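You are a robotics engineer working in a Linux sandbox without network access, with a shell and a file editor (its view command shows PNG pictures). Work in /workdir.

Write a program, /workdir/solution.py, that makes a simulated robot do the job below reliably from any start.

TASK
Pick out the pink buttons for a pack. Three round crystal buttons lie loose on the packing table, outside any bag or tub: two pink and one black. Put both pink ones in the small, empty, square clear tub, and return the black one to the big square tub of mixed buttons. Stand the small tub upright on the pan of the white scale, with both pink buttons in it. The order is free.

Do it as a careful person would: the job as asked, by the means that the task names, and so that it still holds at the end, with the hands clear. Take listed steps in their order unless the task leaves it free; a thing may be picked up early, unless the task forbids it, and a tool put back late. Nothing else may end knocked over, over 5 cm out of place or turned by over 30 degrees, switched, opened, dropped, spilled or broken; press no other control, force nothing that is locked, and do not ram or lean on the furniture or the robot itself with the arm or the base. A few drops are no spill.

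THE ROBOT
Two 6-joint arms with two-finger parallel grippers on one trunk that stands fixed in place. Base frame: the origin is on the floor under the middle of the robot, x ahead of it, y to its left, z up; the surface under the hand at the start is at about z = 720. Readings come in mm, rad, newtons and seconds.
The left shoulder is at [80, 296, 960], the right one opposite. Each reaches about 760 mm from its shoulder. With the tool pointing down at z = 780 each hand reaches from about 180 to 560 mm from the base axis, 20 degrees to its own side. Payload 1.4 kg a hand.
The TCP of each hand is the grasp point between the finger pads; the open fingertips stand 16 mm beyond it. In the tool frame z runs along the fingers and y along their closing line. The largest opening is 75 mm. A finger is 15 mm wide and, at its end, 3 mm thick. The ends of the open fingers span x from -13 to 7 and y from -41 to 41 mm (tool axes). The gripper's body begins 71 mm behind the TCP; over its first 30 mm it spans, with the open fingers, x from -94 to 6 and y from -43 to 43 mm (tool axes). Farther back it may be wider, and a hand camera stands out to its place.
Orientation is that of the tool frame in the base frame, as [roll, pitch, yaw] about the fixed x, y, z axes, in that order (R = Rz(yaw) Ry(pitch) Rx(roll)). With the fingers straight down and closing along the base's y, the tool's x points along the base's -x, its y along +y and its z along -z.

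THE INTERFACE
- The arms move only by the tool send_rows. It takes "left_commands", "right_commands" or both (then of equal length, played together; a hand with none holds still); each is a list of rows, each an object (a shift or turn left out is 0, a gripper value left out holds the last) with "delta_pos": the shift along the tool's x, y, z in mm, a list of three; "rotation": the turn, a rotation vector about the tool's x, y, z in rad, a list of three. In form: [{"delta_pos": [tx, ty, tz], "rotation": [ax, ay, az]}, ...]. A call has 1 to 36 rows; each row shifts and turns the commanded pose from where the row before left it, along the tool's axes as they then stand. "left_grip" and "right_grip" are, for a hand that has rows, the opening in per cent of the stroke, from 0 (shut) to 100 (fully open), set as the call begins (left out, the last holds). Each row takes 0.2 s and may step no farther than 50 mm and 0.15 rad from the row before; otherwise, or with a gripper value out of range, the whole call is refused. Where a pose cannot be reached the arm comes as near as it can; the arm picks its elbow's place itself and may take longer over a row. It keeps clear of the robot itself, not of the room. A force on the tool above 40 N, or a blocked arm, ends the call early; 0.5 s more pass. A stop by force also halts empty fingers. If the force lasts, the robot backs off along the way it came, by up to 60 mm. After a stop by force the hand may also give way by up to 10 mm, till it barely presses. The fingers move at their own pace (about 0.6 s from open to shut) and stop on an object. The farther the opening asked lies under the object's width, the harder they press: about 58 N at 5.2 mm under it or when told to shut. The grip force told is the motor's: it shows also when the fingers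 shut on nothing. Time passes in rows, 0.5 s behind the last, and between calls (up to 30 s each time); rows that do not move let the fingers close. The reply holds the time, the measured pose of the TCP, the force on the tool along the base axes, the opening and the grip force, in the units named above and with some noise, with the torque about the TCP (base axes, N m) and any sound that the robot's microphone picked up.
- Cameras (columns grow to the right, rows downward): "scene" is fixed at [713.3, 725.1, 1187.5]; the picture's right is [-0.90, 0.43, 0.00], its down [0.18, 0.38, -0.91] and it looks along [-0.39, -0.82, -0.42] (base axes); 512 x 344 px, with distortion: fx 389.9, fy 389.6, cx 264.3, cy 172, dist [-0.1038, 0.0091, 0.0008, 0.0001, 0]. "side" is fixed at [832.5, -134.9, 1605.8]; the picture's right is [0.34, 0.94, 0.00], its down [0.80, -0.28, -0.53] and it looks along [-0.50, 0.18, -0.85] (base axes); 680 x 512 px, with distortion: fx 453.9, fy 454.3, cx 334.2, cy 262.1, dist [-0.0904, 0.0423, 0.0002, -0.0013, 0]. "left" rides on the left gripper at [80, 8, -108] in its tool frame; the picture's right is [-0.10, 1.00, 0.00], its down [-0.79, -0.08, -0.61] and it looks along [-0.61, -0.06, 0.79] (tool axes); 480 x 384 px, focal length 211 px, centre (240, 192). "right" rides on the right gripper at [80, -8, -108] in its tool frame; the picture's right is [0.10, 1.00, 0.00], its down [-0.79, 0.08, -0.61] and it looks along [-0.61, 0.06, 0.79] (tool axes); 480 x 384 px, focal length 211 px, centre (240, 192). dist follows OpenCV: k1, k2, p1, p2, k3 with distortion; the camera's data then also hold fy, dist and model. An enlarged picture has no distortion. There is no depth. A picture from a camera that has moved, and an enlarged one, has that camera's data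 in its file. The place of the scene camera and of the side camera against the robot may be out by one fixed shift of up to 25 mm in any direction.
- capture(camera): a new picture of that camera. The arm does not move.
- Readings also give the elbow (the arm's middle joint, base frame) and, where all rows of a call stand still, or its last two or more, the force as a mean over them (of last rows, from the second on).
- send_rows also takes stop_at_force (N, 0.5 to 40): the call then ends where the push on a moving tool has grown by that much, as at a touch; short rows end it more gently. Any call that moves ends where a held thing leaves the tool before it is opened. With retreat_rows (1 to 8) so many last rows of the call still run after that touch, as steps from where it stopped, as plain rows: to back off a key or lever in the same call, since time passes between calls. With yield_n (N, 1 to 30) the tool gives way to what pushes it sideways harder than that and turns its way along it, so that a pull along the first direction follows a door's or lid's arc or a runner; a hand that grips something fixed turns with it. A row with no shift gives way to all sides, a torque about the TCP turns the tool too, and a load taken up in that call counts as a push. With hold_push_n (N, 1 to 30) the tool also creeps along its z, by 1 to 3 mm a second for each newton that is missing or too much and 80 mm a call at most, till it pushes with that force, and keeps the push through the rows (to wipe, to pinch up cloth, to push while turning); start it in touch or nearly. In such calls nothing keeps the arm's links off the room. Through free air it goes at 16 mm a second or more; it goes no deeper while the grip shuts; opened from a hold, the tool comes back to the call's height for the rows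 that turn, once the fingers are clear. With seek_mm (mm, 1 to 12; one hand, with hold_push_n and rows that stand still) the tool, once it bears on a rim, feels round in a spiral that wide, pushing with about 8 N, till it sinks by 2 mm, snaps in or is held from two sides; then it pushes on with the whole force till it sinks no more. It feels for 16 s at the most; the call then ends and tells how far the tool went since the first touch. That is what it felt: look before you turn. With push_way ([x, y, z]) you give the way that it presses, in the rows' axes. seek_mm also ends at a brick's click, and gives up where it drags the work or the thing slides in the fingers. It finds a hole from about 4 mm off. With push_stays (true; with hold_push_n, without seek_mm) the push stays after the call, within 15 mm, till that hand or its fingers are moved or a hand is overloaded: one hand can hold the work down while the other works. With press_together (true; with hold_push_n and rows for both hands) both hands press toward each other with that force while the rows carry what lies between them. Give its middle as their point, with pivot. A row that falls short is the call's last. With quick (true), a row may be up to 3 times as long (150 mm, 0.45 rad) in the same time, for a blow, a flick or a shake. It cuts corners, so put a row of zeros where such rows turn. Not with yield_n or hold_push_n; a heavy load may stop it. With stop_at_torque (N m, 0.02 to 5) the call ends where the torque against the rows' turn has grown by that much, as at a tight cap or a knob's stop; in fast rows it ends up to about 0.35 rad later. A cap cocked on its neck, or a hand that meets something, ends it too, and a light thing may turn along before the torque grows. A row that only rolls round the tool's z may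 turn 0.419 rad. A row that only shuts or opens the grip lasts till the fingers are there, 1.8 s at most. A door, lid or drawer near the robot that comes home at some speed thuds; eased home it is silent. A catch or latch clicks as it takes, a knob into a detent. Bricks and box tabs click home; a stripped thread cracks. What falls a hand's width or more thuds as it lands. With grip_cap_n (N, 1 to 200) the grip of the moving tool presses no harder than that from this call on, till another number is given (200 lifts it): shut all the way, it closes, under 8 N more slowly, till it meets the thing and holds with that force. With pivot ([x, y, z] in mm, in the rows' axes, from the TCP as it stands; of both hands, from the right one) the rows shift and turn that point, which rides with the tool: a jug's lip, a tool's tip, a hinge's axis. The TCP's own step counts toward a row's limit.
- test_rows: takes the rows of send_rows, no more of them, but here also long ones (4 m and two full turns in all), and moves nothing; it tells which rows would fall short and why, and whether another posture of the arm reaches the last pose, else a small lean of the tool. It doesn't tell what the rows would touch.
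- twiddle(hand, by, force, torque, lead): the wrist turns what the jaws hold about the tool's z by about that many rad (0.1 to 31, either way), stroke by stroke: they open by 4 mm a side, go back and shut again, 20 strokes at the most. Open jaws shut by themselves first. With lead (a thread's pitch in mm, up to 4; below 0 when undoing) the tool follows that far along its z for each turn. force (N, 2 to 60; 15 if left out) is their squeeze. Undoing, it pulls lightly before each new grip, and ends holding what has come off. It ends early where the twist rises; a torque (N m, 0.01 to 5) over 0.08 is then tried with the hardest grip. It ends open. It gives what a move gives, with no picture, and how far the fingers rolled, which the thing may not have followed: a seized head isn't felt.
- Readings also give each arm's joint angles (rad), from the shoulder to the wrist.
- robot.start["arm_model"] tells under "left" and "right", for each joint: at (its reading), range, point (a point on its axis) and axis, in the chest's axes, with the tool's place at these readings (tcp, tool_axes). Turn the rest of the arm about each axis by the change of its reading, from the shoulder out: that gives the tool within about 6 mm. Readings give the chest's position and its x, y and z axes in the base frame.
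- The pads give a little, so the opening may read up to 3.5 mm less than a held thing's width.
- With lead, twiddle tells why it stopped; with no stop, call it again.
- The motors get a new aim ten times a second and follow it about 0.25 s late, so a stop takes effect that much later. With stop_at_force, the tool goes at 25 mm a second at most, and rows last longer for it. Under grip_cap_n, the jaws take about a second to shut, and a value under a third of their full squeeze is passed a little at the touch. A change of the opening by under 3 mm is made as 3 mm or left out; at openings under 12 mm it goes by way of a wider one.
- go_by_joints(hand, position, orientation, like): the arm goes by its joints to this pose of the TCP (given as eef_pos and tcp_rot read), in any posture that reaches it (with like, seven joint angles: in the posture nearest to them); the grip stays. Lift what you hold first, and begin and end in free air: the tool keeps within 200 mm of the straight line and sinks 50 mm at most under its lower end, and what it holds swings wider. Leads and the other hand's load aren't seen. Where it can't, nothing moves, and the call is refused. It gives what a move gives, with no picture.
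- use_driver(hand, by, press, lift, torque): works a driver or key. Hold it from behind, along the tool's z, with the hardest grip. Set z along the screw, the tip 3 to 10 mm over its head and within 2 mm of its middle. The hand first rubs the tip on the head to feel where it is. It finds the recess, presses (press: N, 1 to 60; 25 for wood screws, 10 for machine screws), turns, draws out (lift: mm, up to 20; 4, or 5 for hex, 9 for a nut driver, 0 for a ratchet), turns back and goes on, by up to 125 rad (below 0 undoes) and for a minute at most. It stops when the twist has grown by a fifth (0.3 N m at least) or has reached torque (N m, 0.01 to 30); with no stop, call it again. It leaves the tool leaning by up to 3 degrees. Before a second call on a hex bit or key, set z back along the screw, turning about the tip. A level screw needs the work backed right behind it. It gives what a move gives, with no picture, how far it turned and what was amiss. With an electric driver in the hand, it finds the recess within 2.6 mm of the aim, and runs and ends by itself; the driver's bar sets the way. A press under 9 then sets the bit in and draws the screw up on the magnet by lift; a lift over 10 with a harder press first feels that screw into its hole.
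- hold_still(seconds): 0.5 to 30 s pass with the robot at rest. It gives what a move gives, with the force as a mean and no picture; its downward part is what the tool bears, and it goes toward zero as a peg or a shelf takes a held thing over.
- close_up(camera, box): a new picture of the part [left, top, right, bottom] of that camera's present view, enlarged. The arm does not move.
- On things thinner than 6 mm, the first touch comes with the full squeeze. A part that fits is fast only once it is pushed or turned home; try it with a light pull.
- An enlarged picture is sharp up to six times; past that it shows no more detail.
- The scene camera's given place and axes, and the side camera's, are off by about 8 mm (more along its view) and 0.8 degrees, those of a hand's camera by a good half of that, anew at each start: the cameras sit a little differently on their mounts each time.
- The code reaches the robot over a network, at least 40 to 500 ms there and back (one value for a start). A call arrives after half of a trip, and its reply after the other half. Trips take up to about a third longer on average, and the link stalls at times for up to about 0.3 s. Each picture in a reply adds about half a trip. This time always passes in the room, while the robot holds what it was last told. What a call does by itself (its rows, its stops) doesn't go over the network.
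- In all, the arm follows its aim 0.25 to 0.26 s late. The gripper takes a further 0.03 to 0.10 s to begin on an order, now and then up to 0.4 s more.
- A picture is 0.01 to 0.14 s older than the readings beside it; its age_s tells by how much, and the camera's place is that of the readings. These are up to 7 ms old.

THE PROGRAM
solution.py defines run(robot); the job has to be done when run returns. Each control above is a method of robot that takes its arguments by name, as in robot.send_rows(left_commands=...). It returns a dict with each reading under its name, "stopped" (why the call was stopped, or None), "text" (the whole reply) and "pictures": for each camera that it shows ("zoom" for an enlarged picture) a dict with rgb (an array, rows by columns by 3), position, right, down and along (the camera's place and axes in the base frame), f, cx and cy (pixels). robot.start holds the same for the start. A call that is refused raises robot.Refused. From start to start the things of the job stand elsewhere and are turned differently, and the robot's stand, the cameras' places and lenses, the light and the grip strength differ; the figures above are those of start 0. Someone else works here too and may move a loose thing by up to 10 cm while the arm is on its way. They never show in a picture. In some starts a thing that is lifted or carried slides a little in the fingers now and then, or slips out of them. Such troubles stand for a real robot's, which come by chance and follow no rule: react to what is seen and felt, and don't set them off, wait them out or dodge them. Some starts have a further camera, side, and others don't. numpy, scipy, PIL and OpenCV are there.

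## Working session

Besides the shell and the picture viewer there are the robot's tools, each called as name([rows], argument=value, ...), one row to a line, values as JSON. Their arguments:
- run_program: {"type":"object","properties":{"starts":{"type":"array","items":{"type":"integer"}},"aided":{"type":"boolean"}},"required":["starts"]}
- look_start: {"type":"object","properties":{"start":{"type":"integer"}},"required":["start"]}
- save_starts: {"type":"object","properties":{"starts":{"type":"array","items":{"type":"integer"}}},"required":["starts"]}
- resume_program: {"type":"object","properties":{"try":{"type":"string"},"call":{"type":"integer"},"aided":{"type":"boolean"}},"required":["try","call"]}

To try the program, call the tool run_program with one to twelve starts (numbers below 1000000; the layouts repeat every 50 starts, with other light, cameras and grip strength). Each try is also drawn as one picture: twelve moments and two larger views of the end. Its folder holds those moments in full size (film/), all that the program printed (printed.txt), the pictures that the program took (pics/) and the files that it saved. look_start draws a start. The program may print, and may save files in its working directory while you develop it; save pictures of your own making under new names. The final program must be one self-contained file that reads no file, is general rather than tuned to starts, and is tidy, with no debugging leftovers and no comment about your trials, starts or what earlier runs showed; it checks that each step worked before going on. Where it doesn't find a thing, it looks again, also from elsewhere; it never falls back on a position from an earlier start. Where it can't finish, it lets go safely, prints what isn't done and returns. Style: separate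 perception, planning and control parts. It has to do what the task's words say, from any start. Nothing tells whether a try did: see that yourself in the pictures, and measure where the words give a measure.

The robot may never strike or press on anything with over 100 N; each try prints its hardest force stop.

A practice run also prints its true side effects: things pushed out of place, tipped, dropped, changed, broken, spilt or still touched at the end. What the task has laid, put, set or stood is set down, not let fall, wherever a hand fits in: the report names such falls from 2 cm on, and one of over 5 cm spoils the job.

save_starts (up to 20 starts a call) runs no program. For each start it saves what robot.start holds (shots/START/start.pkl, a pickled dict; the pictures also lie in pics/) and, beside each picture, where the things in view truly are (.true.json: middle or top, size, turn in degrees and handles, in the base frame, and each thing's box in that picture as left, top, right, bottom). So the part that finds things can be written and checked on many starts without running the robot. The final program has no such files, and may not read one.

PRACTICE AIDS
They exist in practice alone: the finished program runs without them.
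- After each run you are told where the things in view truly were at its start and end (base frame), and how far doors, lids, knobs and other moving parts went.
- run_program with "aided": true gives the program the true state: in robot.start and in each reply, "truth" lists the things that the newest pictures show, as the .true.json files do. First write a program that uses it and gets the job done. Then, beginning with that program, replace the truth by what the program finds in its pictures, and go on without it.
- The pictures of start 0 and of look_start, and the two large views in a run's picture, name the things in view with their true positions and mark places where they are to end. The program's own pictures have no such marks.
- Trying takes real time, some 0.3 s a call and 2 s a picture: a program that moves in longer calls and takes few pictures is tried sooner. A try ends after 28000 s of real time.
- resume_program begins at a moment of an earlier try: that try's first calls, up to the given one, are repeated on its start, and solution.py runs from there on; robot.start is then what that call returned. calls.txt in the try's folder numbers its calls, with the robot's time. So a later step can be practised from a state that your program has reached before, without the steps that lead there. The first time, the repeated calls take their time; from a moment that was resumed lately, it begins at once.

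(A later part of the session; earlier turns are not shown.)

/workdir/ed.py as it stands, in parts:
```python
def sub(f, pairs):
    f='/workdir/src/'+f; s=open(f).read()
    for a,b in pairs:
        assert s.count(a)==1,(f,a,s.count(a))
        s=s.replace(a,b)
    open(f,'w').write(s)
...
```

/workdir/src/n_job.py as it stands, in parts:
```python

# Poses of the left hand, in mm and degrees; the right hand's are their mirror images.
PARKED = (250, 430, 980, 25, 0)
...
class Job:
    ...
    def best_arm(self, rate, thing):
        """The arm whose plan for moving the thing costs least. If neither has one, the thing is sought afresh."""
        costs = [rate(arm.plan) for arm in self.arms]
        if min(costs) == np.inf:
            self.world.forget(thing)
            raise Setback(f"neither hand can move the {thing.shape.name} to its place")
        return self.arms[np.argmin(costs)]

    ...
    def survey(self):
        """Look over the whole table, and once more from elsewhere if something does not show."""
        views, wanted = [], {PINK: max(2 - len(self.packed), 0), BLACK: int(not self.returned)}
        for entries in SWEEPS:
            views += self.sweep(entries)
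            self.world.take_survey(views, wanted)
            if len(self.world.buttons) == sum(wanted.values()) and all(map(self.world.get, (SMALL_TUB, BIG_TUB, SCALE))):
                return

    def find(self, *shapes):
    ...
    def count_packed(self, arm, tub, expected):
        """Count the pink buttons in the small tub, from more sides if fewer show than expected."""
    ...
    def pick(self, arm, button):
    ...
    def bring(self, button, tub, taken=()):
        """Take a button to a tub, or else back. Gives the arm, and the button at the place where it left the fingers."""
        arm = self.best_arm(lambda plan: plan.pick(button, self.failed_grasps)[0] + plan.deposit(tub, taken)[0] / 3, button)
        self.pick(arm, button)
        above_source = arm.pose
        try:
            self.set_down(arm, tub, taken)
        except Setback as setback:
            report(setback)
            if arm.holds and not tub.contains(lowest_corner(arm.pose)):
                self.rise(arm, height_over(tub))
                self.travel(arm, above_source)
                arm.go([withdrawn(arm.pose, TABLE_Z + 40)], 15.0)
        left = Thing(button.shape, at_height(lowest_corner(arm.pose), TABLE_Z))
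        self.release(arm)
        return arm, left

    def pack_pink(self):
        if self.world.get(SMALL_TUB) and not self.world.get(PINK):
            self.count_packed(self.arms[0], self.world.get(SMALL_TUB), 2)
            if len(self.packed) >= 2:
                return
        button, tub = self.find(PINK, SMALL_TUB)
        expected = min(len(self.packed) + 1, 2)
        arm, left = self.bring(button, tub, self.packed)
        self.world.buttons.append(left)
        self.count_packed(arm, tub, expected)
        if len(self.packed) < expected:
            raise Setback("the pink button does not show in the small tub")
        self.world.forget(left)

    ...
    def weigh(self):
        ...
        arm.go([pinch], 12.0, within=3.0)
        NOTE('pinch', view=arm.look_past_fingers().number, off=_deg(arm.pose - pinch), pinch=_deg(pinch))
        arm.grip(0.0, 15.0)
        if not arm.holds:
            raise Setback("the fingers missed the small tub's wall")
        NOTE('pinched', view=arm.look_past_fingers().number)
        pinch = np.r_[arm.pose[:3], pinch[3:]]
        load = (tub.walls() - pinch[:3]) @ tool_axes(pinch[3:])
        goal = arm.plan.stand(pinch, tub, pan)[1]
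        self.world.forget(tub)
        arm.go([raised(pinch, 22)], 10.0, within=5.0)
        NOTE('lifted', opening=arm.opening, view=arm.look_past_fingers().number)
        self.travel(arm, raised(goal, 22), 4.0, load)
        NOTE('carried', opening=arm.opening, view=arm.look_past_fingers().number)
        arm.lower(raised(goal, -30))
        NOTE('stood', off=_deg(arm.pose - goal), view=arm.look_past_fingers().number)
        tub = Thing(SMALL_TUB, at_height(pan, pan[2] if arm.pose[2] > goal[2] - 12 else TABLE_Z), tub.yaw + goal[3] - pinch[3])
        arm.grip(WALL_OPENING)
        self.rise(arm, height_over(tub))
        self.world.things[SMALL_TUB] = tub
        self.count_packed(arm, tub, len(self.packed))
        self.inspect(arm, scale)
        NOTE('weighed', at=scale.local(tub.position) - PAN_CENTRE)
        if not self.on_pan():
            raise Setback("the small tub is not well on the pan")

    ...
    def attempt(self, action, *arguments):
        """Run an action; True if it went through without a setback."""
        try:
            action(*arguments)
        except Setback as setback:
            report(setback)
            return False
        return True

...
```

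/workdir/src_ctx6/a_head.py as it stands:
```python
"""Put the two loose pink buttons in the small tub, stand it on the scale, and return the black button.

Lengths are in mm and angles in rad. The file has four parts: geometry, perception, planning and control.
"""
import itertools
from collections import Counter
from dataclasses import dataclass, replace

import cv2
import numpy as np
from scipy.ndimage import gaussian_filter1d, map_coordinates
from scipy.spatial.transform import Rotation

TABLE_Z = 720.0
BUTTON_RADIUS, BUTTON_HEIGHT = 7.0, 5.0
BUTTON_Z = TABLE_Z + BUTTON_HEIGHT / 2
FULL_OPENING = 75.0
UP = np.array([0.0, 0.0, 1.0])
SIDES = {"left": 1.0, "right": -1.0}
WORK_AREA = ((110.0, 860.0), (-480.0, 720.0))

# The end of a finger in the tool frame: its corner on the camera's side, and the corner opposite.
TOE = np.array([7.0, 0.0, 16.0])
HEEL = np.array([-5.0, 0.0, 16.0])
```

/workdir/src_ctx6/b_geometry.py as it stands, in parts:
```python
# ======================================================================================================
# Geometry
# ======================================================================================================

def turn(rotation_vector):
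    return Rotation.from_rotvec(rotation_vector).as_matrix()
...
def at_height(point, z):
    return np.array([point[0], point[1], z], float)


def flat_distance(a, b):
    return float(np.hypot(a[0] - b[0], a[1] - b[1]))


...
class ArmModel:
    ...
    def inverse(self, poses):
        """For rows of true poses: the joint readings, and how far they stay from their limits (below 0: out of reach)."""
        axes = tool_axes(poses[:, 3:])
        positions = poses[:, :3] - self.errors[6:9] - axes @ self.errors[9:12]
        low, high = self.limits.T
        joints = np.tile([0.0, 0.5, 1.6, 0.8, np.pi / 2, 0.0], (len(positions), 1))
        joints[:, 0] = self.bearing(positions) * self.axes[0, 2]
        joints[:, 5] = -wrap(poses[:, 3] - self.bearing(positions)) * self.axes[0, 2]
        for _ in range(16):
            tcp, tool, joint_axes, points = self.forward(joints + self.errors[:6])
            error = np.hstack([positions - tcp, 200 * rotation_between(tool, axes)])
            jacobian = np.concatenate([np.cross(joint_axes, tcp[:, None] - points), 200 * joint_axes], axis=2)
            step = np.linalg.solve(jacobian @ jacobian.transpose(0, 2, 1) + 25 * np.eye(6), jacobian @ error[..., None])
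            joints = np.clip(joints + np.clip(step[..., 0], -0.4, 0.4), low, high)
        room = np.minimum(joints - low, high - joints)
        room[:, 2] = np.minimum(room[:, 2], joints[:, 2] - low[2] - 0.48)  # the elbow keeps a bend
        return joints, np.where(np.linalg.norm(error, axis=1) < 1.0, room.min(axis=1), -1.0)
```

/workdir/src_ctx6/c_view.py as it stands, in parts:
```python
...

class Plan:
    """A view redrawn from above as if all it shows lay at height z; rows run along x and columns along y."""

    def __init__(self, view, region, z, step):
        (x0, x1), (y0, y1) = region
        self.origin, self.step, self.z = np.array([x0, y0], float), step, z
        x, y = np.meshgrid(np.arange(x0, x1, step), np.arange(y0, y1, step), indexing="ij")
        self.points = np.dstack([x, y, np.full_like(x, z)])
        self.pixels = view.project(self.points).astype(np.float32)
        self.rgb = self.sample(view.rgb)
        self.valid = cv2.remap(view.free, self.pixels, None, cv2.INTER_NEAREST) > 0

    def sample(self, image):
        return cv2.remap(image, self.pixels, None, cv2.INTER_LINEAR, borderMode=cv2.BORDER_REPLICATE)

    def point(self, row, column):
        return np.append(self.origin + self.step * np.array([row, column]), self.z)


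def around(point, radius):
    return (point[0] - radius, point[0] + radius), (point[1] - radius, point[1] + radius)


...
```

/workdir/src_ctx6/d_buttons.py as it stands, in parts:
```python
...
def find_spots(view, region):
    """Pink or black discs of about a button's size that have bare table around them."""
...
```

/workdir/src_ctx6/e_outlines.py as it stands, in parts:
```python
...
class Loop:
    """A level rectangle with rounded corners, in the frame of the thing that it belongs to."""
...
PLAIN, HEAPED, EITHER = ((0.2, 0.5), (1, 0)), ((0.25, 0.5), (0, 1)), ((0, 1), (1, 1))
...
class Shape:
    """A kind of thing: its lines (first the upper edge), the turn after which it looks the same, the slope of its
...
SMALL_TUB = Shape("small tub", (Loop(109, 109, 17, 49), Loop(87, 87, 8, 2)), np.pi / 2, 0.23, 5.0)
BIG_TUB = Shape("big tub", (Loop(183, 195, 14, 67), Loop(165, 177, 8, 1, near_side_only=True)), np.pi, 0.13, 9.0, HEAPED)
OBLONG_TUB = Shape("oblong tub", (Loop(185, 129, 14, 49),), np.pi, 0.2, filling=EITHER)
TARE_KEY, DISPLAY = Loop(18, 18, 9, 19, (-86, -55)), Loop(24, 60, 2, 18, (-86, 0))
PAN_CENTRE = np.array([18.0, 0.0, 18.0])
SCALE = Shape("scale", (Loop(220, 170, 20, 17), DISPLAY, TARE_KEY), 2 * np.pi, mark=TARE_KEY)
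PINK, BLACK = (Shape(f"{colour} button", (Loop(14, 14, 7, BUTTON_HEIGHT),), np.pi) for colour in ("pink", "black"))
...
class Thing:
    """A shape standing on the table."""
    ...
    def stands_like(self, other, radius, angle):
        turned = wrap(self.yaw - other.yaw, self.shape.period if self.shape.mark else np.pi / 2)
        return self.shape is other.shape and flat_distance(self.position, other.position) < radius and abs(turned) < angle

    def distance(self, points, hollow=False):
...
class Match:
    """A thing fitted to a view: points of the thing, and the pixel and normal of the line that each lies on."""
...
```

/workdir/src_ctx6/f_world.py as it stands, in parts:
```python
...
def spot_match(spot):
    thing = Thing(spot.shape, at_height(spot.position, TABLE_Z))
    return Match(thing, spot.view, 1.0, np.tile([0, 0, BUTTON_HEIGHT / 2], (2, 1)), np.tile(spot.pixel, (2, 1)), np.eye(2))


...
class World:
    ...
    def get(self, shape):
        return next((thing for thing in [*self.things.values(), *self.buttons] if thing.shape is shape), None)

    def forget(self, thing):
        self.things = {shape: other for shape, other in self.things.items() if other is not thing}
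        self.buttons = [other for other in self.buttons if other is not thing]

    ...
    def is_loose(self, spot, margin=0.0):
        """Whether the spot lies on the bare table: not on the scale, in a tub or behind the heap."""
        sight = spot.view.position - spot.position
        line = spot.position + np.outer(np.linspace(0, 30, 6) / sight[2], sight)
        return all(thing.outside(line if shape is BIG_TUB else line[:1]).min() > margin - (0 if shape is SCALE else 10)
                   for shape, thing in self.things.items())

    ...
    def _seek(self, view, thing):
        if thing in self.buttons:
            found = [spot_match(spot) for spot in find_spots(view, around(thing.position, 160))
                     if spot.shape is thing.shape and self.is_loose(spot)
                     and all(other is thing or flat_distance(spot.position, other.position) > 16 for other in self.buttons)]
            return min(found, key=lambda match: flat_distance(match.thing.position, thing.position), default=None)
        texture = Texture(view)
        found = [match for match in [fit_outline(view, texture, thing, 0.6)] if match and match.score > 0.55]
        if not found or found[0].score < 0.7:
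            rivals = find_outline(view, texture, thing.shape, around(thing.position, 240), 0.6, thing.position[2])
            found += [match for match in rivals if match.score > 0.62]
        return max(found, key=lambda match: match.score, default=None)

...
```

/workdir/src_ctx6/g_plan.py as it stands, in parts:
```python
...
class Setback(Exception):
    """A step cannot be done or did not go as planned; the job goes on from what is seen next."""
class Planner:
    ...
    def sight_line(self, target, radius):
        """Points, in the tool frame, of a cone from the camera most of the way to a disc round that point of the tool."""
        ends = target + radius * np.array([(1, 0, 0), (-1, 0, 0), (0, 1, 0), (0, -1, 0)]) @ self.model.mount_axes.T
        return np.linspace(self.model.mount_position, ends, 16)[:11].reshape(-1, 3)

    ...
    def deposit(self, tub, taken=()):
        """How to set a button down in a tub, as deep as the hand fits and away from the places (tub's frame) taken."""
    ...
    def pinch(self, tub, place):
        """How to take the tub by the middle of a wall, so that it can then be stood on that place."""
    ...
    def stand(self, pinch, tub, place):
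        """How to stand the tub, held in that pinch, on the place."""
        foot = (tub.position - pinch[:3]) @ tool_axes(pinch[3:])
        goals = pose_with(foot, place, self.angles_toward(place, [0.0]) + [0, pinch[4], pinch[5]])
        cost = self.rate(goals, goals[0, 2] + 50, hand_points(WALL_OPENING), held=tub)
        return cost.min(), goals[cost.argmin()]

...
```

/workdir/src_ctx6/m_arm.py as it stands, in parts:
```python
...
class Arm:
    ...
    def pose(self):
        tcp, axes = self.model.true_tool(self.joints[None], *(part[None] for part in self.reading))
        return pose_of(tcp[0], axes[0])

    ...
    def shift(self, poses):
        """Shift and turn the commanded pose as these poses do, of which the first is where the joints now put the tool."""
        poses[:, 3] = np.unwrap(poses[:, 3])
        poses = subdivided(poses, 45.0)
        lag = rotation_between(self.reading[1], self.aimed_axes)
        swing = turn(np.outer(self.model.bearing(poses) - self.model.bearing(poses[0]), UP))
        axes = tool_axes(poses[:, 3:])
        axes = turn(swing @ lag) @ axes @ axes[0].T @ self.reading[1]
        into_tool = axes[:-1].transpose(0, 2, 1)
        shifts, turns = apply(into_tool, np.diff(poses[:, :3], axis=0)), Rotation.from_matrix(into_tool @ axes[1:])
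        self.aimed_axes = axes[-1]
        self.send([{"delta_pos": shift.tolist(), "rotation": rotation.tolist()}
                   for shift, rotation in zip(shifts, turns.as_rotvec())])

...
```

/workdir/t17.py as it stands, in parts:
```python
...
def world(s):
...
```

```bash
cd /workdir; sed -i -E 's/\bPlan\(/TopView(/g; s/^class Plan:/class TopView:/; s/\bplan\b/top/g' src/c_view.py src/d_buttons.py src/e_outlines.py
python - <<'E'
from ed import *
sub('a_head.py',[("The file has four parts: geometry, perception, planning and control.","The parts of this file: geometry, perception, planning, control and the job.")])
sub('b_geometry.py',[('"""For rows of true poses: the joint readings, and how far they stay from their limits (below 0: out of reach)."""',
 '"""For rows of true poses: the joint readings, and their margin to the limits (below 0: out of reach)."""')])
sub('e_outlines.py',[('''BIG_TUB = Shape("big tub", (Loop(183, 195, 14, 67), Loop(165, 177, 8, 1, near_side_only=True)), np.pi, 0.13, 9.0, HEAPED)
''','''BIG_TUB = Shape("big tub", (Loop(183, 195, 14, 67), Loop(165, 177, 8, 1, near_side_only=True)), np.pi, 0.13, 9.0,
                HEAPED)
'''),
('''        return self.shape is other.shape and flat_distance(self.position, other.position) < radius and abs(turned) < angle
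''','''        moved = flat_distance(self.position, other.position)
        return self.shape is other.shape and moved < radius and abs(turned) < angle
''')])
sub('f_world.py',[('''    return Match(thing, spot.view, 1.0, np.tile([0, 0, BUTTON_HEIGHT / 2], (2, 1)), np.tile(spot.pixel, (2, 1)), np.eye(2))
''','''    points, pixels = np.tile([0, 0, BUTTON_HEIGHT / 2], (2, 1)), np.tile(spot.pixel, (2, 1))
    return Match(thing, spot.view, 1.0, points, pixels, np.eye(2))
'''),
('''            found = [spot_match(spot) for spot in find_spots(view, around(thing.position, 160))
                     if spot.shape is thing.shape and self.is_loose(spot)
                     and all(other is thing or flat_distance(spot.position, other.position) > 16 for other in self.buttons)]
''','''            others = [other for other in self.buttons if other is not thing]
            found = [spot_match(spot) for spot in find_spots(view, around(thing.position, 160))
                     if spot.shape is thing.shape and self.is_loose(spot)
                     and all(flat_distance(spot.position, other.position) > 16 for other in others)]
''')])
sub('g_plan.py',[('"""Points, in the tool frame, of a cone from the camera most of the way to a disc round that point of the tool."""',
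'"""Points of a cone from the camera most of the way to a disc round the target, all in the tool frame."""')])
sub('m_arm.py',[('"""Shift and turn the commanded pose as these poses do, of which the first is where the joints now put the tool."""',
'"""Shift and turn the commanded pose as these poses do; the first is where the joints now put the tool."""')])
sub('n_job.py',[('''# Poses of the left hand''','''# ======================================================================================================
# The job
# ======================================================================================================

# Poses of the left hand'''),
('''            if len(self.world.buttons) == sum(wanted.values()) and all(map(self.world.get, (SMALL_TUB, BIG_TUB, SCALE))):
                return
''','''            all_buttons = len(self.world.buttons) == sum(wanted.values())
            if all_buttons and all(map(self.world.get, (SMALL_TUB, BIG_TUB, SCALE))):
                return
'''),
('''        """Take a button to a tub, or else back. Gives the arm, and the button at the place where it left the fingers."""
        arm = self.best_arm(lambda plan: plan.pick(button, self.failed_grasps)[0] + plan.deposit(tub, taken)[0] / 3, button)
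''','''        """Take a button to a tub, or else back. Gives the arm, and the button where it left the fingers."""
        arm = self.best_arm(lambda plan: plan.pick(button, self.failed_grasps)[0] + plan.deposit(tub, taken)[0] / 3,
                            button)
'''),
('''        if self.world.get(SMALL_TUB) and not self.world.get(PINK):
            self.count_packed(self.arms[0], self.world.get(SMALL_TUB), 2)
''','''        tub = self.world.get(SMALL_TUB)
        if tub and not self.world.get(PINK):
            self.count_packed(min(self.arms, key=lambda arm: flat_distance(arm.model.points[0], tub.position)), tub, 2)
'''),
('''        goal = arm.plan.stand(pinch, tub, pan)[1]
        self.world.forget(tub)
''','''        cost, goal = arm.plan.stand(pinch, tub, pan)
        if cost == np.inf:
            raise Setback("the small tub cannot be stood on the pan in this grip")
        self.world.forget(tub)
'''),
('''        tub = Thing(SMALL_TUB, at_height(pan, pan[2] if arm.pose[2] > goal[2] - 12 else TABLE_Z), tub.yaw + goal[3] - pinch[3])
''','''        ground = pan[2] if arm.pose[2] > goal[2] - 12 else TABLE_Z
        tub = Thing(SMALL_TUB, at_height(pan, ground), tub.yaw + goal[3] - pinch[3])
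'''),
('''        """Run an action; True if it went through without a setback."""
        try:
            action(*arguments)
        except Setback as setback:
''','''        """Run an action; True if it went through without a setback, or a fit that came out degenerate."""
        try:
            action(*arguments)
        except (Setback, ValueError, IndexError) as setback:
''')])
E
./build.sh final; python lint.py; grep -n "top" src/c_view.py src/d_buttons.py src/e_outlines.py | cut -c1-170; sed -i 's/\bPlan(/TopView(/' t2.py
```

```text
1517 solution.py
undefined set()
[]
src/d_buttons.py:28:    top = TopView(view, region, BUTTON_Z, 1.0)
src/d_buttons.py:29:    image, ground = log_image(top.rgb), log_image(cv2.medianBlur(top.rgb, 45))
src/d_buttons.py:32:    evidence = cv2.GaussianBlur(evidence, (0, 0), 3.0) * top.valid
src/d_buttons.py:36:        spot = examine_spot(view, top.point(row, column))
src/d_buttons.py:108:    top = TopView(view, around(tub.position, 75), tub.position[2] + BUTTON_HEIGHT, 0.5)
src/d_buttons.py:109:    floor = (tub.outside(top.points) < -4) & top.valid
src/d_buttons.py:110:    image = log_image(cv2.GaussianBlur(top.rgb, (0, 0), 1.5))
src/d_buttons.py:116:    one = cv2.contourArea(button_outline(view, tub.position)[0][:, :2].astype(np.float32)) / top.step ** 2
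src/d_buttons.py:117:    return [tub.local(top.point(row, column)) for area, (column, row) in zip(stats[1:, cv2.CC_STAT_AREA], centres[1:])
src/e_outlines.py:133:    top = TopView(view, region, ground + edge.height, step)
src/e_outlines.py:134:    sampled = top.sample(texture.lines.real) + 1j * top.sample(texture.lines.imag)
src/e_outlines.py:136:    along_x, along_y = ((change * normal).sum(axis=2) for change in np.gradient(top.pixels, axis=(0, 1)))
src/e_outlines.py:140:    share = cv2.blur(top.valid.astype(np.float32), window)
src/e_outlines.py:141:    speckle = cv2.blur(top.sample(texture.speckle) * top.valid, window) / (share + 1e-3)
src/e_outlines.py:150:            evidence = np.where(top.valid, np.abs(level) * (np.maximum(facing * (1 - 2 * axis), 0)
src/e_outlines.py:162:            found.append((best, Thing(shape, at_height(top.point(row, column), ground), yaw)))
```

```bash
cd /workdir; python - <<'E'
from ed import *
sub('e_outlines.py',[('''            evidence = np.where(top.valid, np.abs(level) * (np.maximum(facing * (1 - 2 * axis), 0)
                                                             / (np.abs(level) + 1e-6)) ** 6, 0.3).astype(np.float32)
''','''            agreement = np.maximum(facing * (1 - 2 * axis), 0) / (np.abs(level) + 1e-6)
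            evidence = np.where(top.valid, np.abs(level) * agreement ** 6, 0.3).astype(np.float32)
''')])
sub('n_job.py',[('"""Run an action; True if it went through without a setback, or a fit that came out degenerate."""','"""Run an action; True if it went through. A degenerate picture or fit counts as a setback."""')])
E
./build.sh final; python lint.py; ./build.sh; ls -d runs/02[4-9]_* runs/041* | sed 's/.*start//' | awk '{print $1%50}' | sort -n | uniq -c | awk '{printf "%s(%s) ",$2,$1}'; echo; ls -d runs/0* | sed 's/.*start//' | sort -nu | tr '\n' ' '
```

```text
1517 solution.py
undefined set()
[]
1599 solution.py
4(1) 5(1) 8(1) 9(1) 10(1) 11(1) 12(1) 13(1) 14(1) 16(1) 18(2) 19(1) 20(1) 22(9) 24(1) 27(1) 31(3) 32(1) 35(2) 36(1) 37(4) 
0 1 2 3 4 5 6 7 8 9 11 12 13 14 18 19 21 22 23 26 27 28 29 31 32 33 36 37 38 52 53 54 55 56 57 58 60 61 63 65 68 72 75 77 81 82 83 85 86 87 104 109 110 112 116 119 120 122 127 131 135 136 137 155 161 164 172 174 187 222 272 322 
```

run_program(starts=[215,217,225,230,234,239,200,202,221,228])

```text
start 215: the program ran to its end; ended at 347 s after 246 calls; force stops 0; side effects: none; picture: runs/042_start215/film.png
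truly, at the start (base frame, mm): crystal button middle [408.0, 319.0, 723.0], turned 34.0 degrees; small tub middle [249.0, 158.0, 745.0], turned -14.0 degrees; crystal button middle [349.0, 39.0, 723.0], turned 155.0 degrees; button scale pan top [528.0, -130.0, 738.0], turned -90.0 degrees; crystal button middle [550.0, 227.0, 723.0], turned -125.0 degrees; square tub middle [512.0, 88.0, 754.0], turned 94.0 degrees; button scale tare button middle [424.0, -185.0, 739.0], slid to -0.0 (shut 0.0, open 2.0); button scale middle [510.0, -130.0, 729.0], turned -90.0 degrees; lilac crystal button middle [603.0, 337.0, 723.0], turned -6.0 degrees
truly, at the end (base frame, mm): crystal button middle [492.0, -103.0, 745.0], turned -84.0 degrees; small tub middle [529.0, -126.0, 763.0], turned -84.0 degrees; crystal button middle [522.0, -99.0, 745.0], turned 78.0 degrees; button scale pan top [528.0, -130.0, 738.0], turned -90.0 degrees; crystal button middle [481.0, 90.0, 735.0], turned -113.0 degrees; square tub middle [512.0, 88.0, 754.0], turned 94.0 degrees; button scale tare button middle [424.0, -185.0, 739.0], slid to -0.0 (shut 0.0, open 2.0); lilac crystal button middle [538.0, 550.0, 730.0], turned 84.0 degrees; narrow zip bag of seven lilac buttons middle [554.0, 538.0, 735.0], its own corners [[507.0, 561.0, 730.0], [510.0, 509.0, 729.0], [603.0, 514.0, 738.0], [599.0, 567.0, 739.0]], 100% lying open; narrow zip bag of lilac buttons and one blue middle [558.0, 538.0, 727.0], its own corners [[606.0, 514.0, 729.0], [603.0, 567.0, 729.0], [510.0, 562.0, 726.0], [513.0, 509.0, 725.0]], 100% lying open; narrow zip bag of eight lilac buttons middle [550.0, 592.0, 734.0], its own corners [[597.0, 568.0, 728.0], [594.0, 621.0, 729.0], [502.0, 616.0, 738.0], [505.0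, 563.0, 737.0]], 100% lying open; oblong tub middle [552.0, 592.0, 745.0], turned -87.0 degrees; narrow zip bag of blue buttons middle [553.0, 592.0, 727.0], its own corners [[505.0, 616.0, 729.0], [508.0, 563.0, 729.0], [601.0, 569.0, 726.0], [598.0, 621.0, 726.0]], 100% lying open; crystal button middle [522.0, 660.0, 728.0], turned -18.0 degrees; lilac crystal button middle [603.0, 337.0, 723.0], turned -6.0 degrees; lilac crystal button middle [536.0, 660.0, 729.0], turned -73.0 degrees
truly, parts that move: button scale tare button slides from 0 (shut) to 2 (open) mm: -0 at the start, -0 to -0 on the way, -0 at the end
Done.

start 217: the program ran to its end; ended at 309 s after 262 calls; force stops 0; side effects: none; picture: runs/042_start217/film.png
truly, at the start (base frame, mm): crystal button middle [400.0, 269.0, 723.0], turned 54.0 degrees; small tub middle [372.0, 99.0, 745.0], turned 44.0 degrees; crystal button middle [343.0, -35.0, 723.0], turned -59.0 degrees; button scale pan top [528.0, -180.0, 738.0], turned -90.0 degrees; crystal button middle [549.0, 349.0, 723.0], turned 21.0 degrees; square tub middle [567.0, 96.0, 754.0], turned 89.0 degrees; button scale tare button middle [424.0, -235.0, 739.0], slid to -0.0 (shut 0.0, open 2.0); button scale middle [510.0, -180.0, 729.0], turned -90.0 degrees; lilac crystal button middle [603.0, 287.0, 723.0], turned -6.0 degrees; lilac crystal button middle [614.0, 261.0, 723.0], turned 26.0 degrees; lilac crystal button middle [616.0, 280.0, 723.0], turned 4.0 degrees; lilac crystal button middle [617.0, 296.0, 723.0], turned -76.0 degrees; lilac crystal button middle [628.0, 268.0, 723.0], turned 86.0 degrees; lilac crystal button middle [534.0, 474.0, 729.0], turned 42.0 degrees; small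 zip bag middle [634.0, 287.0, 724.0], its own corners [[582.0, 296.0, 725.0], [606.0, 242.0, 725.0], [687.0, 277.0, 722.0], [662.0, 332.0, 721.0]], 100% lying open; lilac crystal button middle [631.0, 301.0, 723.0], turned -36.0 degrees
truly, at the end (base frame, mm): crystal button middle [508.0, -177.0, 745.0], turned 48.0 degrees; small tub middle [532.0, -178.0, 763.0], turned -1.0 degrees; crystal button middle [532.0, -170.0, 745.0], turned -84.0 degrees; button scale pan top [528.0, -180.0, 738.0], turned -90.0 degrees; crystal button middle [533.0, 91.0, 733.0], turned 170.0 degrees; square tub middle [567.0, 96.0, 754.0], turned 89.0 degrees; button scale tare button middle [424.0, -235.0, 739.0], slid to -0.0 (shut 0.0, open 2.0); lilac crystal button middle [525.0, 484.0, 728.0], turned 84.0 degrees; lilac crystal button middle [534.0, 474.0, 729.0], turned 42.0 degrees; lilac crystal button middle [539.0, 487.0, 729.0], turned -66.0 degrees; lilac crystal button middle [538.0, 500.0, 730.0], turned 84.0 degrees; lilac crystal button middle [548.0, 476.0, 732.0], turned -13.0 degrees; narrow zip bag of seven lilac buttons middle [554.0, 488.0, 735.0], its own corners [[507.0, 511.0, 730.0], [510.0, 459.0, 729.0], [603.0, 464.0, 738.0], [599.0, 517.0, 739.0]], 100% lying open; narrow zip bag of lilac buttons and one blue middle [558.0, 488.0, 727.0], its own corners [[606.0, 464.0, 729.0], [603.0, 517.0, 729.0], [510.0, 512.0, 726.0], [513.0, 459.0, 725.0]], 100% lying open; narrow zip bag of eight lilac buttons middle [550.0, 542.0, 734.0], its own corners [[597.0, 518.0, 728.0], [594.0, 571.0, 729.0], [502.0, 566.0, 738.0], [505.0, 513.0, 737.0]], 100% lying open; oblong tub middle [552.0, 542.0, 745.0], turned -87.0 degrees
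truly, parts that move: button scale tare button slides from 0 (shut) to 2 (open) mm: -0 at the start, -0 to -0 on the way, -0 at the end
Done.

start 225: the program ran to its end; ended at 327 s after 286 calls; force stops 0; side effects: none; picture: runs/042_start225/film.png
truly, at the start (base frame, mm): crystal button middle [350.0, 252.0, 723.0], turned -26.0 degrees; small tub middle [379.0, 34.0, 745.0], turned -161.0 degrees; crystal button middle [285.0, -172.0, 723.0], turned -92.0 degrees; button scale pan top [528.0, -180.0, 738.0], turned -90.0 degrees; crystal button middle [674.0, 201.0, 723.0], turned -70.0 degrees; square tub middle [586.0, 52.0, 754.0], turned -178.0 degrees; button scale tare button middle [424.0, -235.0, 739.0], slid to -0.0 (shut 0.0, open 2.0); button scale middle [510.0, -180.0, 729.0], turned -90.0 degrees; lilac crystal button middle [602.0, 287.0, 723.0], turned -6.0 degrees; lilac crystal button middle [614.0, 262.0, 723.0], turned 26.0 degrees; lilac crystal button middle [616.0, 280.0, 723.0], turned 5.0 degrees; lilac crystal button middle [617.0, 297.0, 723.0], turned -76.0 degrees; lilac crystal button middle [628.0, 268.0, 723.0], turned 86.0 degrees; small zip bag middle [634.0, 287.0, 724.0], its own corners [[582.0, 296.0, 725.0], [606.0, 242.0, 725.0], [687.0, 278.0, 722.0], [662.0, 332.0, 721.0]], 100% lying open; lilac crystal button middle [631.0, 301.0, 723.0], turned -36.0 degrees; lilac crystal button middle [636.0, 287.0, 723.0], turned -86.0 degrees
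truly, at the end (base frame, mm): crystal button middle [528.0, -156.0, 745.0], turned -98.0 degrees; small tub middle [531.0, -178.0, 763.0], turned 180.0 degrees; crystal button middle [522.0, -177.0, 745.0], turned -138.0 degrees; button scale pan top [528.0, -180.0, 738.0], turned -90.0 degrees; crystal button middle [550.0, 60.0, 734.0], turned -131.0 degrees; square tub middle [586.0, 52.0, 754.0], turned -178.0 degrees; button scale tare button middle [424.0, -235.0, 739.0], slid to -0.0 (shut 0.0, open 2.0); lilac crystal button middle [524.0, 499.0, 728.0], turned 55.0 degrees; crystal button middle [523.0, 534.0, 727.0], turned -24.0 degrees; lilac crystal button middle [539.0, 487.0, 729.0], turned -66.0 degrees; lilac crystal button middle [538.0, 500.0, 730.0], turned 84.0 degrees; crystal button middle [524.0, 549.0, 727.0], turned -37.0 degrees; narrow zip bag of seven lilac buttons middle [554.0, 488.0, 735.0], its own corners [[507.0, 511.0, 730.0], [510.0, 459.0, 729.0], [603.0, 464.0, 738.0], [599.0, 517.0, 739.0]], 100% lying open; lilac crystal button middle [551.0, 495.0, 732.0], turned -43.0 degrees; lilac crystal button middle [551.0, 530.0, 733.0], turned -53.0 degrees; lilac crystal button middle [522.0, 584.0, 728.0], turned -72.0 degrees
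truly, parts that move: button scale tare button slides from 0 (shut) to 2 (open) mm: -0 at the start, -0 to -0 on the way, -0 at the end
Done.

start 230: the program ran to its end; ended at 342 s after 236 calls; force stops 0; side effects: none; picture: runs/042_start230/film.png
truly, at the start (base frame, mm): crystal button middle [279.0, 277.0, 723.0], turned -11.0 degrees; small tub middle [327.0, 96.0, 745.0], turned 124.0 degrees; crystal button middle [309.0, -127.0, 723.0], turned 170.0 degrees; button scale pan top [478.0, -180.0, 738.0], turned -90.0 degrees; crystal button middle [349.0, 233.0, 723.0], turned -74.0 degrees; square tub middle [562.0, 57.0, 754.0], turned -102.0 degrees; button scale tare button middle [374.0, -235.0, 739.0], slid to -0.0 (shut 0.0, open 2.0); button scale middle [460.0, -180.0, 729.0], turned -90.0 degrees; lilac crystal button middle [553.0, 287.0, 723.0], turned -6.0 degrees; lilac crystal button middle [564.0, 261.0, 723.0], turned 26.0 degrees; lilac crystal button middle [566.0, 280.0, 723.0], turned 4.0 degrees; lilac crystal button middle [567.0, 296.0, 723.0], turned -76.0 degrees; lilac crystal button middle [578.0, 268.0, 723.0], turned 86.0 degrees; small zip bag middle [584.0, 287.0, 724.0], its own corners [[532.0, 296.0, 725.0], [556.0, 242.0, 725.0], [637.0, 277.0, 722.0], [612.0, 332.0, 721.0]], 100% lying open; lilac crystal button middle [581.0, 301.0, 723.0], turned -36.0 degrees; lilac crystal button middle [586.0, 287.0, 723.0], turned -86.0 degrees
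truly, at the end (base frame, mm): crystal button middle [477.0, -153.0, 745.0], turned -55.0 degrees; small tub middle [477.0, -178.0, 763.0], turned 91.0 degrees; crystal button middle [461.0, -178.0, 745.0], turned 143.0 degrees; button scale pan top [478.0, -180.0, 738.0], turned -90.0 degrees; crystal button middle [528.0, 61.0, 738.0], turned 144.0 degrees; square tub middle [562.0, 57.0, 754.0], turned -102.0 degrees; button scale tare button middle [374.0, -235.0, 739.0], slid to -0.0 (shut 0.0, open 2.0); lilac crystal button middle [475.0, 484.0, 728.0], turned 84.0 degrees; lilac crystal button middle [474.0, 499.0, 728.0], turned 55.0 degrees; lilac crystal button middle [489.0, 487.0, 729.0], turned -66.0 degrees; lilac crystal button middle [488.0, 500.0, 730.0], turned 84.0 degrees; crystal button middle [473.0, 534.0, 727.0], turned -24.0 degrees; lilac crystal button middle [498.0, 476.0, 732.0], turned -13.0 degrees; narrow zip bag of seven lilac buttons middle [504.0, 488.0, 735.0], its own corners [[457.0, 511.0, 730.0], [460.0, 459.0, 729.0], [553.0, 464.0, 738.0], [549.0, 517.0, 739.0]], 100% lying open; crystal button middle [474.0, 549.0, 727.0], turned -37.0 degrees; lilac crystal button middle [501.0, 495.0, 732.0], turned -43.0 degrees
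truly, parts that move: button scale tare button slides from 0 (shut) to 2 (open) mm: -0 at the start, -0 to -0 on the way, -0 at the end
Done.

start 234: the program ran to its end; ended at 343 s after 260 calls; force stops 0; side effects: none; picture: runs/042_start234/film.png
truly, at the start (base frame, mm): crystal button middle [296.0, 348.0, 723.0], turned -10.0 degrees; small tub middle [293.0, 131.0, 745.0], turned 136.0 degrees; crystal button middle [373.0, -40.0, 723.0], turned 49.0 degrees; button scale pan top [478.0, -180.0, 738.0], turned -90.0 degrees; crystal button middle [540.0, 199.0, 723.0], turned 55.0 degrees; square tub middle [565.0, 42.0, 754.0], turned -77.0 degrees; button scale tare button middle [374.0, -235.0, 739.0], slid to -0.0 (shut 0.0, open 2.0); button scale middle [460.0, -180.0, 729.0], turned -90.0 degrees; lilac crystal button middle [553.0, 287.0, 723.0], turned -6.0 degrees; lilac crystal button middle [564.0, 261.0, 723.0], turned 26.0 degrees; lilac crystal button middle [566.0, 280.0, 723.0], turned 4.0 degrees; lilac crystal button middle [567.0, 296.0, 723.0], turned -76.0 degrees; lilac crystal button middle [578.0, 268.0, 723.0], turned 86.0 degrees; small zip bag middle [584.0, 287.0, 724.0], its own corners [[532.0, 296.0, 725.0], [556.0, 242.0, 725.0], [637.0, 277.0, 722.0], [612.0, 332.0, 721.0]], 100% lying open; lilac crystal button middle [581.0, 301.0, 723.0], turned -36.0 degrees; lilac crystal button middle [586.0, 287.0, 723.0], turned -86.0 degrees
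truly, at the end (base frame, mm): crystal button middle [489.0, -153.0, 745.0], turned -153.0 degrees; small tub middle [477.0, -180.0, 763.0], turned 91.0 degrees; crystal button middle [472.0, -180.0, 745.0], turned 24.0 degrees; button scale pan top [478.0, -180.0, 738.0], turned -90.0 degrees; crystal button middle [525.0, 69.0, 734.0], turned -50.0 degrees; square tub middle [565.0, 42.0, 754.0], turned -77.0 degrees; button scale tare button middle [374.0, -235.0, 739.0], slid to -0.0 (shut 0.0, open 2.0); lilac crystal button middle [475.0, 484.0, 728.0], turned 84.0 degrees; lilac crystal button middle [474.0, 499.0, 728.0], turned 55.0 degrees; lilac crystal button middle [489.0, 487.0, 729.0], turned -66.0 degrees; crystal button middle [473.0, 534.0, 727.0], turned -24.0 degrees; lilac crystal button middle [488.0, 500.0, 730.0], turned 84.0 degrees; lilac crystal button middle [498.0, 476.0, 732.0], turned -13.0 degrees; crystal button middle [474.0, 549.0, 727.0], turned -37.0 degrees; narrow zip bag of seven lilac buttons middle [504.0, 488.0, 735.0], its own corners [[457.0, 511.0, 730.0], [460.0, 459.0, 729.0], [553.0, 464.0, 738.0], [549.0, 517.0, 739.0]], 100% lying open; lilac crystal button middle [501.0, 495.0, 732.0], turned -43.0 degrees
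truly, parts that move: button scale tare button slides from 0 (shut) to 2 (open) mm: -0 at the start, -0 to -0 on the way, -0 at the end
Done.

start 239: the program ran to its end; ended at 419 s after 319 calls; force stops 0; side effects: none; picture: runs/042_start239/film.png
truly, at the start (base frame, mm): crystal button middle [443.0, 353.0, 723.0], turned 63.0 degrees; small tub middle [255.0, 146.0, 745.0], turned 165.0 degrees; crystal button middle [308.0, -22.0, 723.0], turned 22.0 degrees; button scale pan top [528.0, -180.0, 738.0], turned -90.0 degrees; crystal button middle [583.0, 348.0, 723.0], turned -98.0 degrees; square tub middle [492.0, 81.0, 754.0], turned -100.0 degrees; button scale tare button middle [424.0, -235.0, 739.0], slid to -0.0 (shut 0.0, open 2.0); button scale middle [510.0, -180.0, 729.0], turned -90.0 degrees; lilac crystal button middle [603.0, 287.0, 723.0], turned -6.0 degrees; lilac crystal button middle [614.0, 261.0, 723.0], turned 26.0 degrees; lilac crystal button middle [616.0, 280.0, 723.0], turned 4.0 degrees; lilac crystal button middle [617.0, 296.0, 723.0], turned -76.0 degrees; narrow zip bag of seven lilac buttons middle [554.0, 488.0, 735.0], its own corners [[507.0, 511.0, 730.0], [510.0, 459.0, 729.0], [603.0, 464.0, 738.0], [599.0, 517.0, 739.0]], 100% lying open; narrow zip bag of lilac buttons and one blue middle [558.0, 488.0, 727.0], its own corners [[606.0, 464.0, 729.0], [603.0, 517.0, 729.0], [510.0, 512.0, 726.0], [513.0, 459.0, 725.0]], 100% lying open; lilac crystal button middle [628.0, 268.0, 723.0], turned 86.0 degrees
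truly, at the end (base frame, mm): crystal button middle [509.0, -191.0, 745.0], turned -108.0 degrees; small tub middle [527.0, -177.0, 763.0], turned 90.0 degrees; crystal button middle [530.0, -179.0, 745.0], turned -59.0 degrees; button scale pan top [528.0, -180.0, 738.0], turned -90.0 degrees; crystal button middle [465.0, 85.0, 734.0], turned 141.0 degrees; square tub middle [492.0, 81.0, 754.0], turned -100.0 degrees; button scale tare button middle [424.0, -235.0, 739.0], slid to -0.0 (shut 0.0, open 2.0); narrow zip bag of seven lilac buttons middle [554.0, 488.0, 735.0], its own corners [[507.0, 511.0, 730.0], [510.0, 459.0, 729.0], [603.0, 464.0, 738.0], [599.0, 517.0, 739.0]], 100% lying open; narrow zip bag of lilac buttons and one blue middle [558.0, 488.0, 727.0], its own corners [[606.0, 464.0, 729.0], [603.0, 517.0, 729.0], [510.0, 512.0, 726.0], [513.0, 459.0, 725.0]], 100% lying open; narrow zip bag of eight lilac buttons middle [550.0, 542.0, 734.0], its own corners [[597.0, 518.0, 728.0], [594.0, 571.0, 729.0], [502.0, 566.0, 738.0], [505.0, 513.0, 737.0]], 100% lying open; oblong tub middle [552.0, 542.0, 745.0], turned -87.0 degrees; narrow zip bag of blue buttons middle [553.0, 542.0, 727.0], its own corners [[505.0, 566.0, 729.0], [508.0, 513.0, 729.0], [601.0, 519.0, 726.0], [598.0, 571.0, 726.0]], 100% lying open; lilac crystal button middle [529.0, 598.0, 728.0], turned -48.0 degrees; narrow zip bag of lilac buttons and one teal middle [552.0, 597.0, 734.0], its own corners [[505.0, 621.0, 729.0], [508.0, 569.0, 730.0], [601.0, 574.0, 737.0], [597.0, 627.0, 737.0]], 100% lying open; narrow zip bag of blue and lilac buttons middle [551.0, 597.0, 727.0], its own corners [[599.0, 573.0, 730.0], [596.0, 626.0, 728.0], [503.0, 621.0, 726.0], [506.0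, 568.0, 726.0]], 100% lying open; button scale middle [510.0, -180.0, 729.0], turned -90.0 degrees
truly, parts that move: button scale tare button slides from 0 (shut) to 2 (open) mm: -0 at the start, -0 to -0 on the way, -0 at the end
Done.

start 200: the program ran to its end; ended at 349 s after 243 calls; force stops 0; side effects: none; picture: runs/042_start200/film.png
truly, at the start (base frame, mm): crystal button middle [464.0, 252.0, 723.0], turned -145.0 degrees; small tub middle [290.0, 104.0, 745.0], turned -99.0 degrees; crystal button middle [312.0, -59.0, 723.0], turned -150.0 degrees; button scale pan top [578.0, -180.0, 738.0], turned -90.0 degrees; crystal button middle [608.0, 242.0, 723.0], turned 158.0 degrees; square tub middle [545.0, 80.0, 754.0], turned 7.0 degrees; button scale tare button middle [474.0, -235.0, 739.0], slid to -0.0 (shut 0.0, open 2.0); button scale middle [560.0, -180.0, 729.0], turned -90.0 degrees; narrow zip bag of eight lilac buttons middle [600.0, 542.0, 734.0], its own corners [[647.0, 518.0, 728.0], [644.0, 571.0, 729.0], [552.0, 566.0, 738.0], [555.0, 513.0, 737.0]], 100% lying open; narrow zip bag of seven lilac buttons middle [604.0, 488.0, 735.0], its own corners [[557.0, 511.0, 730.0], [560.0, 459.0, 729.0], [653.0, 464.0, 738.0], [649.0, 517.0, 739.0]], 100% lying open; oblong tub middle [602.0, 542.0, 745.0], turned -87.0 degrees
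truly, at the end (base frame, mm): crystal button middle [581.0, -170.0, 745.0], turned 126.0 degrees; small tub middle [576.0, -179.0, 763.0], turned -107.0 degrees; crystal button middle [575.0, -194.0, 745.0], turned -120.0 degrees; button scale pan top [578.0, -180.0, 738.0], turned -90.0 degrees; crystal button middle [510.0, 112.0, 734.0], turned 73.0 degrees; square tub middle [545.0, 80.0, 754.0], turned 7.0 degrees; button scale tare button middle [474.0, -235.0, 739.0], slid to -0.0 (shut 0.0, open 2.0); narrow zip bag of seven lilac buttons middle [604.0, 488.0, 735.0], its own corners [[557.0, 511.0, 730.0], [560.0, 459.0, 729.0], [653.0, 464.0, 738.0], [649.0, 517.0, 739.0]], 100% lying open; narrow zip bag of lilac buttons and one blue middle [608.0, 488.0, 727.0], its own corners [[656.0, 464.0, 729.0], [653.0, 517.0, 729.0], [560.0, 512.0, 726.0], [563.0, 459.0, 725.0]], 100% lying open; narrow zip bag of eight lilac buttons middle [600.0, 542.0, 734.0], its own corners [[647.0, 518.0, 728.0], [644.0, 571.0, 729.0], [552.0, 566.0, 738.0], [555.0, 513.0, 737.0]], 100% lying open; oblong tub middle [602.0, 542.0, 745.0], turned -87.0 degrees
truly, parts that move: button scale tare button slides from 0 (shut) to 2 (open) mm: -0 at the start, -0 to -0 on the way, -0 at the end
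Done.

start 202: the program ran to its end; ended at 287 s after 234 calls; force stops 0; side effects: none; picture: runs/042_start202/film.png
truly, at the start (base frame, mm): crystal button middle [390.0, 339.0, 723.0], turned -144.0 degrees; small tub middle [273.0, 132.0, 745.0], turned -147.0 degrees; crystal button middle [403.0, -29.0, 723.0], turned 7.0 degrees; button scale pan top [528.0, -180.0, 738.0], turned -90.0 degrees; crystal button middle [567.0, 340.0, 723.0], turned 36.0 degrees; square tub middle [613.0, 64.0, 754.0], turned -178.0 degrees; button scale tare button middle [424.0, -235.0, 739.0], slid to -0.0 (shut 0.0, open 2.0); button scale middle [510.0, -180.0, 729.0], turned -90.0 degrees; lilac crystal button middle [603.0, 287.0, 723.0], turned -6.0 degrees; lilac crystal button middle [614.0, 261.0, 723.0], turned 26.0 degrees; lilac crystal button middle [616.0, 280.0, 723.0], turned 4.0 degrees; lilac crystal button middle [617.0, 296.0, 723.0], turned -76.0 degrees; lilac crystal button middle [628.0, 268.0, 723.0], turned 86.0 degrees; lilac crystal button middle [534.0, 474.0, 729.0], turned 42.0 degrees; small zip bag middle [634.0, 287.0, 724.0], its own corners [[582.0, 296.0, 725.0], [606.0, 242.0, 725.0], [687.0, 277.0, 722.0], [662.0, 332.0, 721.0]], 100% lying open; lilac crystal button middle [631.0, 301.0, 723.0], turned -36.0 degrees
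truly, at the end (base frame, mm): crystal button middle [527.0, -152.0, 745.0], turned 114.0 degrees; small tub middle [527.0, -177.0, 763.0], turned 179.0 degrees; crystal button middle [528.0, -176.0, 745.0], turned -45.0 degrees; button scale pan top [528.0, -180.0, 738.0], turned -90.0 degrees; crystal button middle [532.0, 121.0, 739.0], turned 18.0 degrees; square tub middle [613.0, 64.0, 754.0], turned -178.0 degrees; button scale tare button middle [424.0, -235.0, 739.0], slid to -0.0 (shut 0.0, open 2.0); lilac crystal button middle [525.0, 484.0, 728.0], turned 84.0 degrees; lilac crystal button middle [524.0, 499.0, 728.0], turned 55.0 degrees; lilac crystal button middle [534.0, 474.0, 729.0], turned 42.0 degrees; lilac crystal button middle [539.0, 487.0, 729.0], turned -66.0 degrees; crystal button middle [523.0, 534.0, 727.0], turned -24.0 degrees; lilac crystal button middle [538.0, 500.0, 730.0], turned 84.0 degrees; lilac crystal button middle [548.0, 476.0, 732.0], turned -13.0 degrees; crystal button middle [524.0, 549.0, 727.0], turned -37.0 degrees; narrow zip bag of seven lilac buttons middle [554.0, 488.0, 735.0], its own corners [[507.0, 511.0, 730.0], [510.0, 459.0, 729.0], [603.0, 464.0, 738.0], [599.0, 517.0, 739.0]], 100% lying open
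truly, parts that move: button scale tare button slides from 0 (shut) to 2 (open) mm: -0 at the start, -0 to -0 on the way, -0 at the end
Done.

start 221: the program ran to its end; ended at 322 s after 243 calls; force stops 0; side effects: none; picture: runs/042_start221/film.png
truly, at the start (base frame, mm): crystal button middle [343.0, 332.0, 723.0], turned 47.0 degrees; small tub middle [242.0, 206.0, 745.0], turned 53.0 degrees; crystal button middle [225.0, -97.0, 723.0], turned 165.0 degrees; button scale pan top [478.0, -130.0, 738.0], turned -90.0 degrees; crystal button middle [484.0, 359.0, 723.0], turned 118.0 degrees; square tub middle [522.0, 139.0, 754.0], turned 102.0 degrees; button scale tare button middle [374.0, -185.0, 739.0], slid to -0.0 (shut 0.0, open 2.0); button scale middle [460.0, -130.0, 729.0], turned -90.0 degrees; lilac crystal button middle [553.0, 337.0, 723.0], turned -6.0 degrees; lilac crystal button middle [564.0, 311.0, 723.0], turned 26.0 degrees; lilac crystal button middle [566.0, 330.0, 723.0], turned 4.0 degrees; lilac crystal button middle [567.0, 346.0, 723.0], turned -76.0 degrees; lilac crystal button middle [578.0, 318.0, 723.0], turned 86.0 degrees; small zip bag middle [584.0, 337.0, 724.0], its own corners [[532.0, 346.0, 725.0], [557.0, 292.0, 725.0], [637.0, 327.0, 722.0], [612.0, 382.0, 721.0]], 100% lying open; lilac crystal button middle [581.0, 351.0, 723.0], turned -36.0 degrees; lilac crystal button middle [586.0, 337.0, 723.0], turned -86.0 degrees
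truly, at the end (base frame, mm): crystal button middle [456.0, -91.0, 745.0], turned -119.0 degrees; small tub middle [481.0, -128.0, 763.0], turned 7.0 degrees; crystal button middle [456.0, -112.0, 745.0], turned 123.0 degrees; button scale pan top [478.0, -130.0, 738.0], turned -90.0 degrees; crystal button middle [489.0, 123.0, 733.0], turned -12.0 degrees; square tub middle [522.0, 139.0, 754.0], turned 102.0 degrees; lilac crystal button middle [475.0, 534.0, 728.0], turned 84.0 degrees; lilac crystal button middle [484.0, 524.0, 729.0], turned 42.0 degrees; lilac crystal button middle [474.0, 549.0, 728.0], turned 55.0 degrees; lilac crystal button middle [489.0, 537.0, 729.0], turned -66.0 degrees; lilac crystal button middle [488.0, 550.0, 730.0], turned 84.0 degrees; narrow zip bag of seven lilac buttons middle [504.0, 538.0, 735.0], its own corners [[457.0, 561.0, 730.0], [460.0, 509.0, 729.0], [553.0, 514.0, 738.0], [549.0, 567.0, 739.0]], 100% lying open; lilac crystal button middle [501.0, 545.0, 732.0], turned -43.0 degrees; narrow zip bag of lilac buttons and one blue middle [508.0, 538.0, 727.0], its own corners [[556.0, 514.0, 729.0], [553.0, 567.0, 729.0], [460.0, 562.0, 726.0], [463.0, 509.0, 725.0]], 100% lying open; button scale tare button middle [374.0, -185.0, 739.0], slid to -0.0 (shut 0.0, open 2.0); crystal button middle [474.0, 599.0, 727.0], turned -37.0 degrees
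truly, parts that move: button scale tare button slides from 0 (shut) to 2 (open) mm: -0 at the start, -0 to -0 on the way, -0 at the end
Done.

start 228: the program ran to its end; ended at 330 s after 235 calls; force stops 0; side effects: none; picture: runs/042_start228/film.png
truly, at the start (base frame, mm): crystal button middle [506.0, 266.0, 723.0], turned -174.0 degrees; small tub middle [226.0, 59.0, 745.0], turned 90.0 degrees; crystal button middle [264.0, -237.0, 723.0], turned -125.0 degrees; button scale pan top [478.0, -230.0, 738.0], turned -90.0 degrees; crystal button middle [344.0, 141.0, 723.0], turned -13.0 degrees; square tub middle [506.0, 7.0, 754.0], turned 10.0 degrees; button scale tare button middle [374.0, -285.0, 739.0], slid to -0.0 (shut 0.0, open 2.0); button scale middle [460.0, -230.0, 729.0], turned -90.0 degrees; crystal button middle [473.0, 484.0, 727.0], turned -24.0 degrees; lilac crystal button middle [474.0, 449.0, 728.0], turned 55.0 degrees; lilac crystal button middle [475.0, 434.0, 728.0], turned 84.0 degrees; lilac crystal button middle [488.0, 450.0, 730.0], turned 84.0 degrees; lilac crystal button middle [484.0, 424.0, 729.0], turned 42.0 degrees; lilac crystal button middle [485.0, 536.0, 730.0], turned -35.0 degrees; lilac crystal button middle [499.0, 494.0, 733.0], turned -33.0 degrees; narrow zip bag of eight lilac buttons middle [500.0, 492.0, 734.0], its own corners [[547.0, 468.0, 728.0], [544.0, 521.0, 729.0], [452.0, 516.0, 738.0], [455.0, 463.0, 737.0]], 100% lying open
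truly, at the end (base frame, mm): crystal button middle [500.0, -199.0, 745.0], turned 14.0 degrees; small tub middle [483.0, -229.0, 763.0], turned -6.0 degrees; crystal button middle [472.0, -232.0, 745.0], turned 158.0 degrees; button scale pan top [478.0, -230.0, 738.0], turned -90.0 degrees; crystal button middle [464.0, 31.0, 737.0], turned -102.0 degrees; square tub middle [506.0, 7.0, 754.0], turned 10.0 degrees; button scale tare button middle [374.0, -285.0, 739.0], slid to -0.0 (shut 0.0, open 2.0); lilac crystal button middle [474.0, 449.0, 728.0], turned 55.0 degrees; lilac crystal button middle [475.0, 434.0, 728.0], turned 84.0 degrees; crystal button middle [473.0, 484.0, 727.0], turned -24.0 degrees; lilac crystal button middle [484.0, 424.0, 729.0], turned 42.0 degrees; lilac crystal button middle [488.0, 450.0, 730.0], turned 84.0 degrees; narrow zip bag of seven lilac buttons middle [504.0, 438.0, 735.0], its own corners [[457.0, 461.0, 730.0], [460.0, 409.0, 729.0], [553.0, 414.0, 738.0], [549.0, 467.0, 739.0]], 100% lying open; lilac crystal button middle [501.0, 445.0, 732.0], turned -43.0 degrees; lilac crystal button middle [501.0, 480.0, 733.0], turned -53.0 degrees; lilac crystal button middle [499.0, 494.0, 733.0], turned -33.0 degrees
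truly, parts that move: button scale tare button slides from 0 (shut) to 2 (open) mm: -0 at the start, -0 to -0 on the way, -0 at the end
Done.
```

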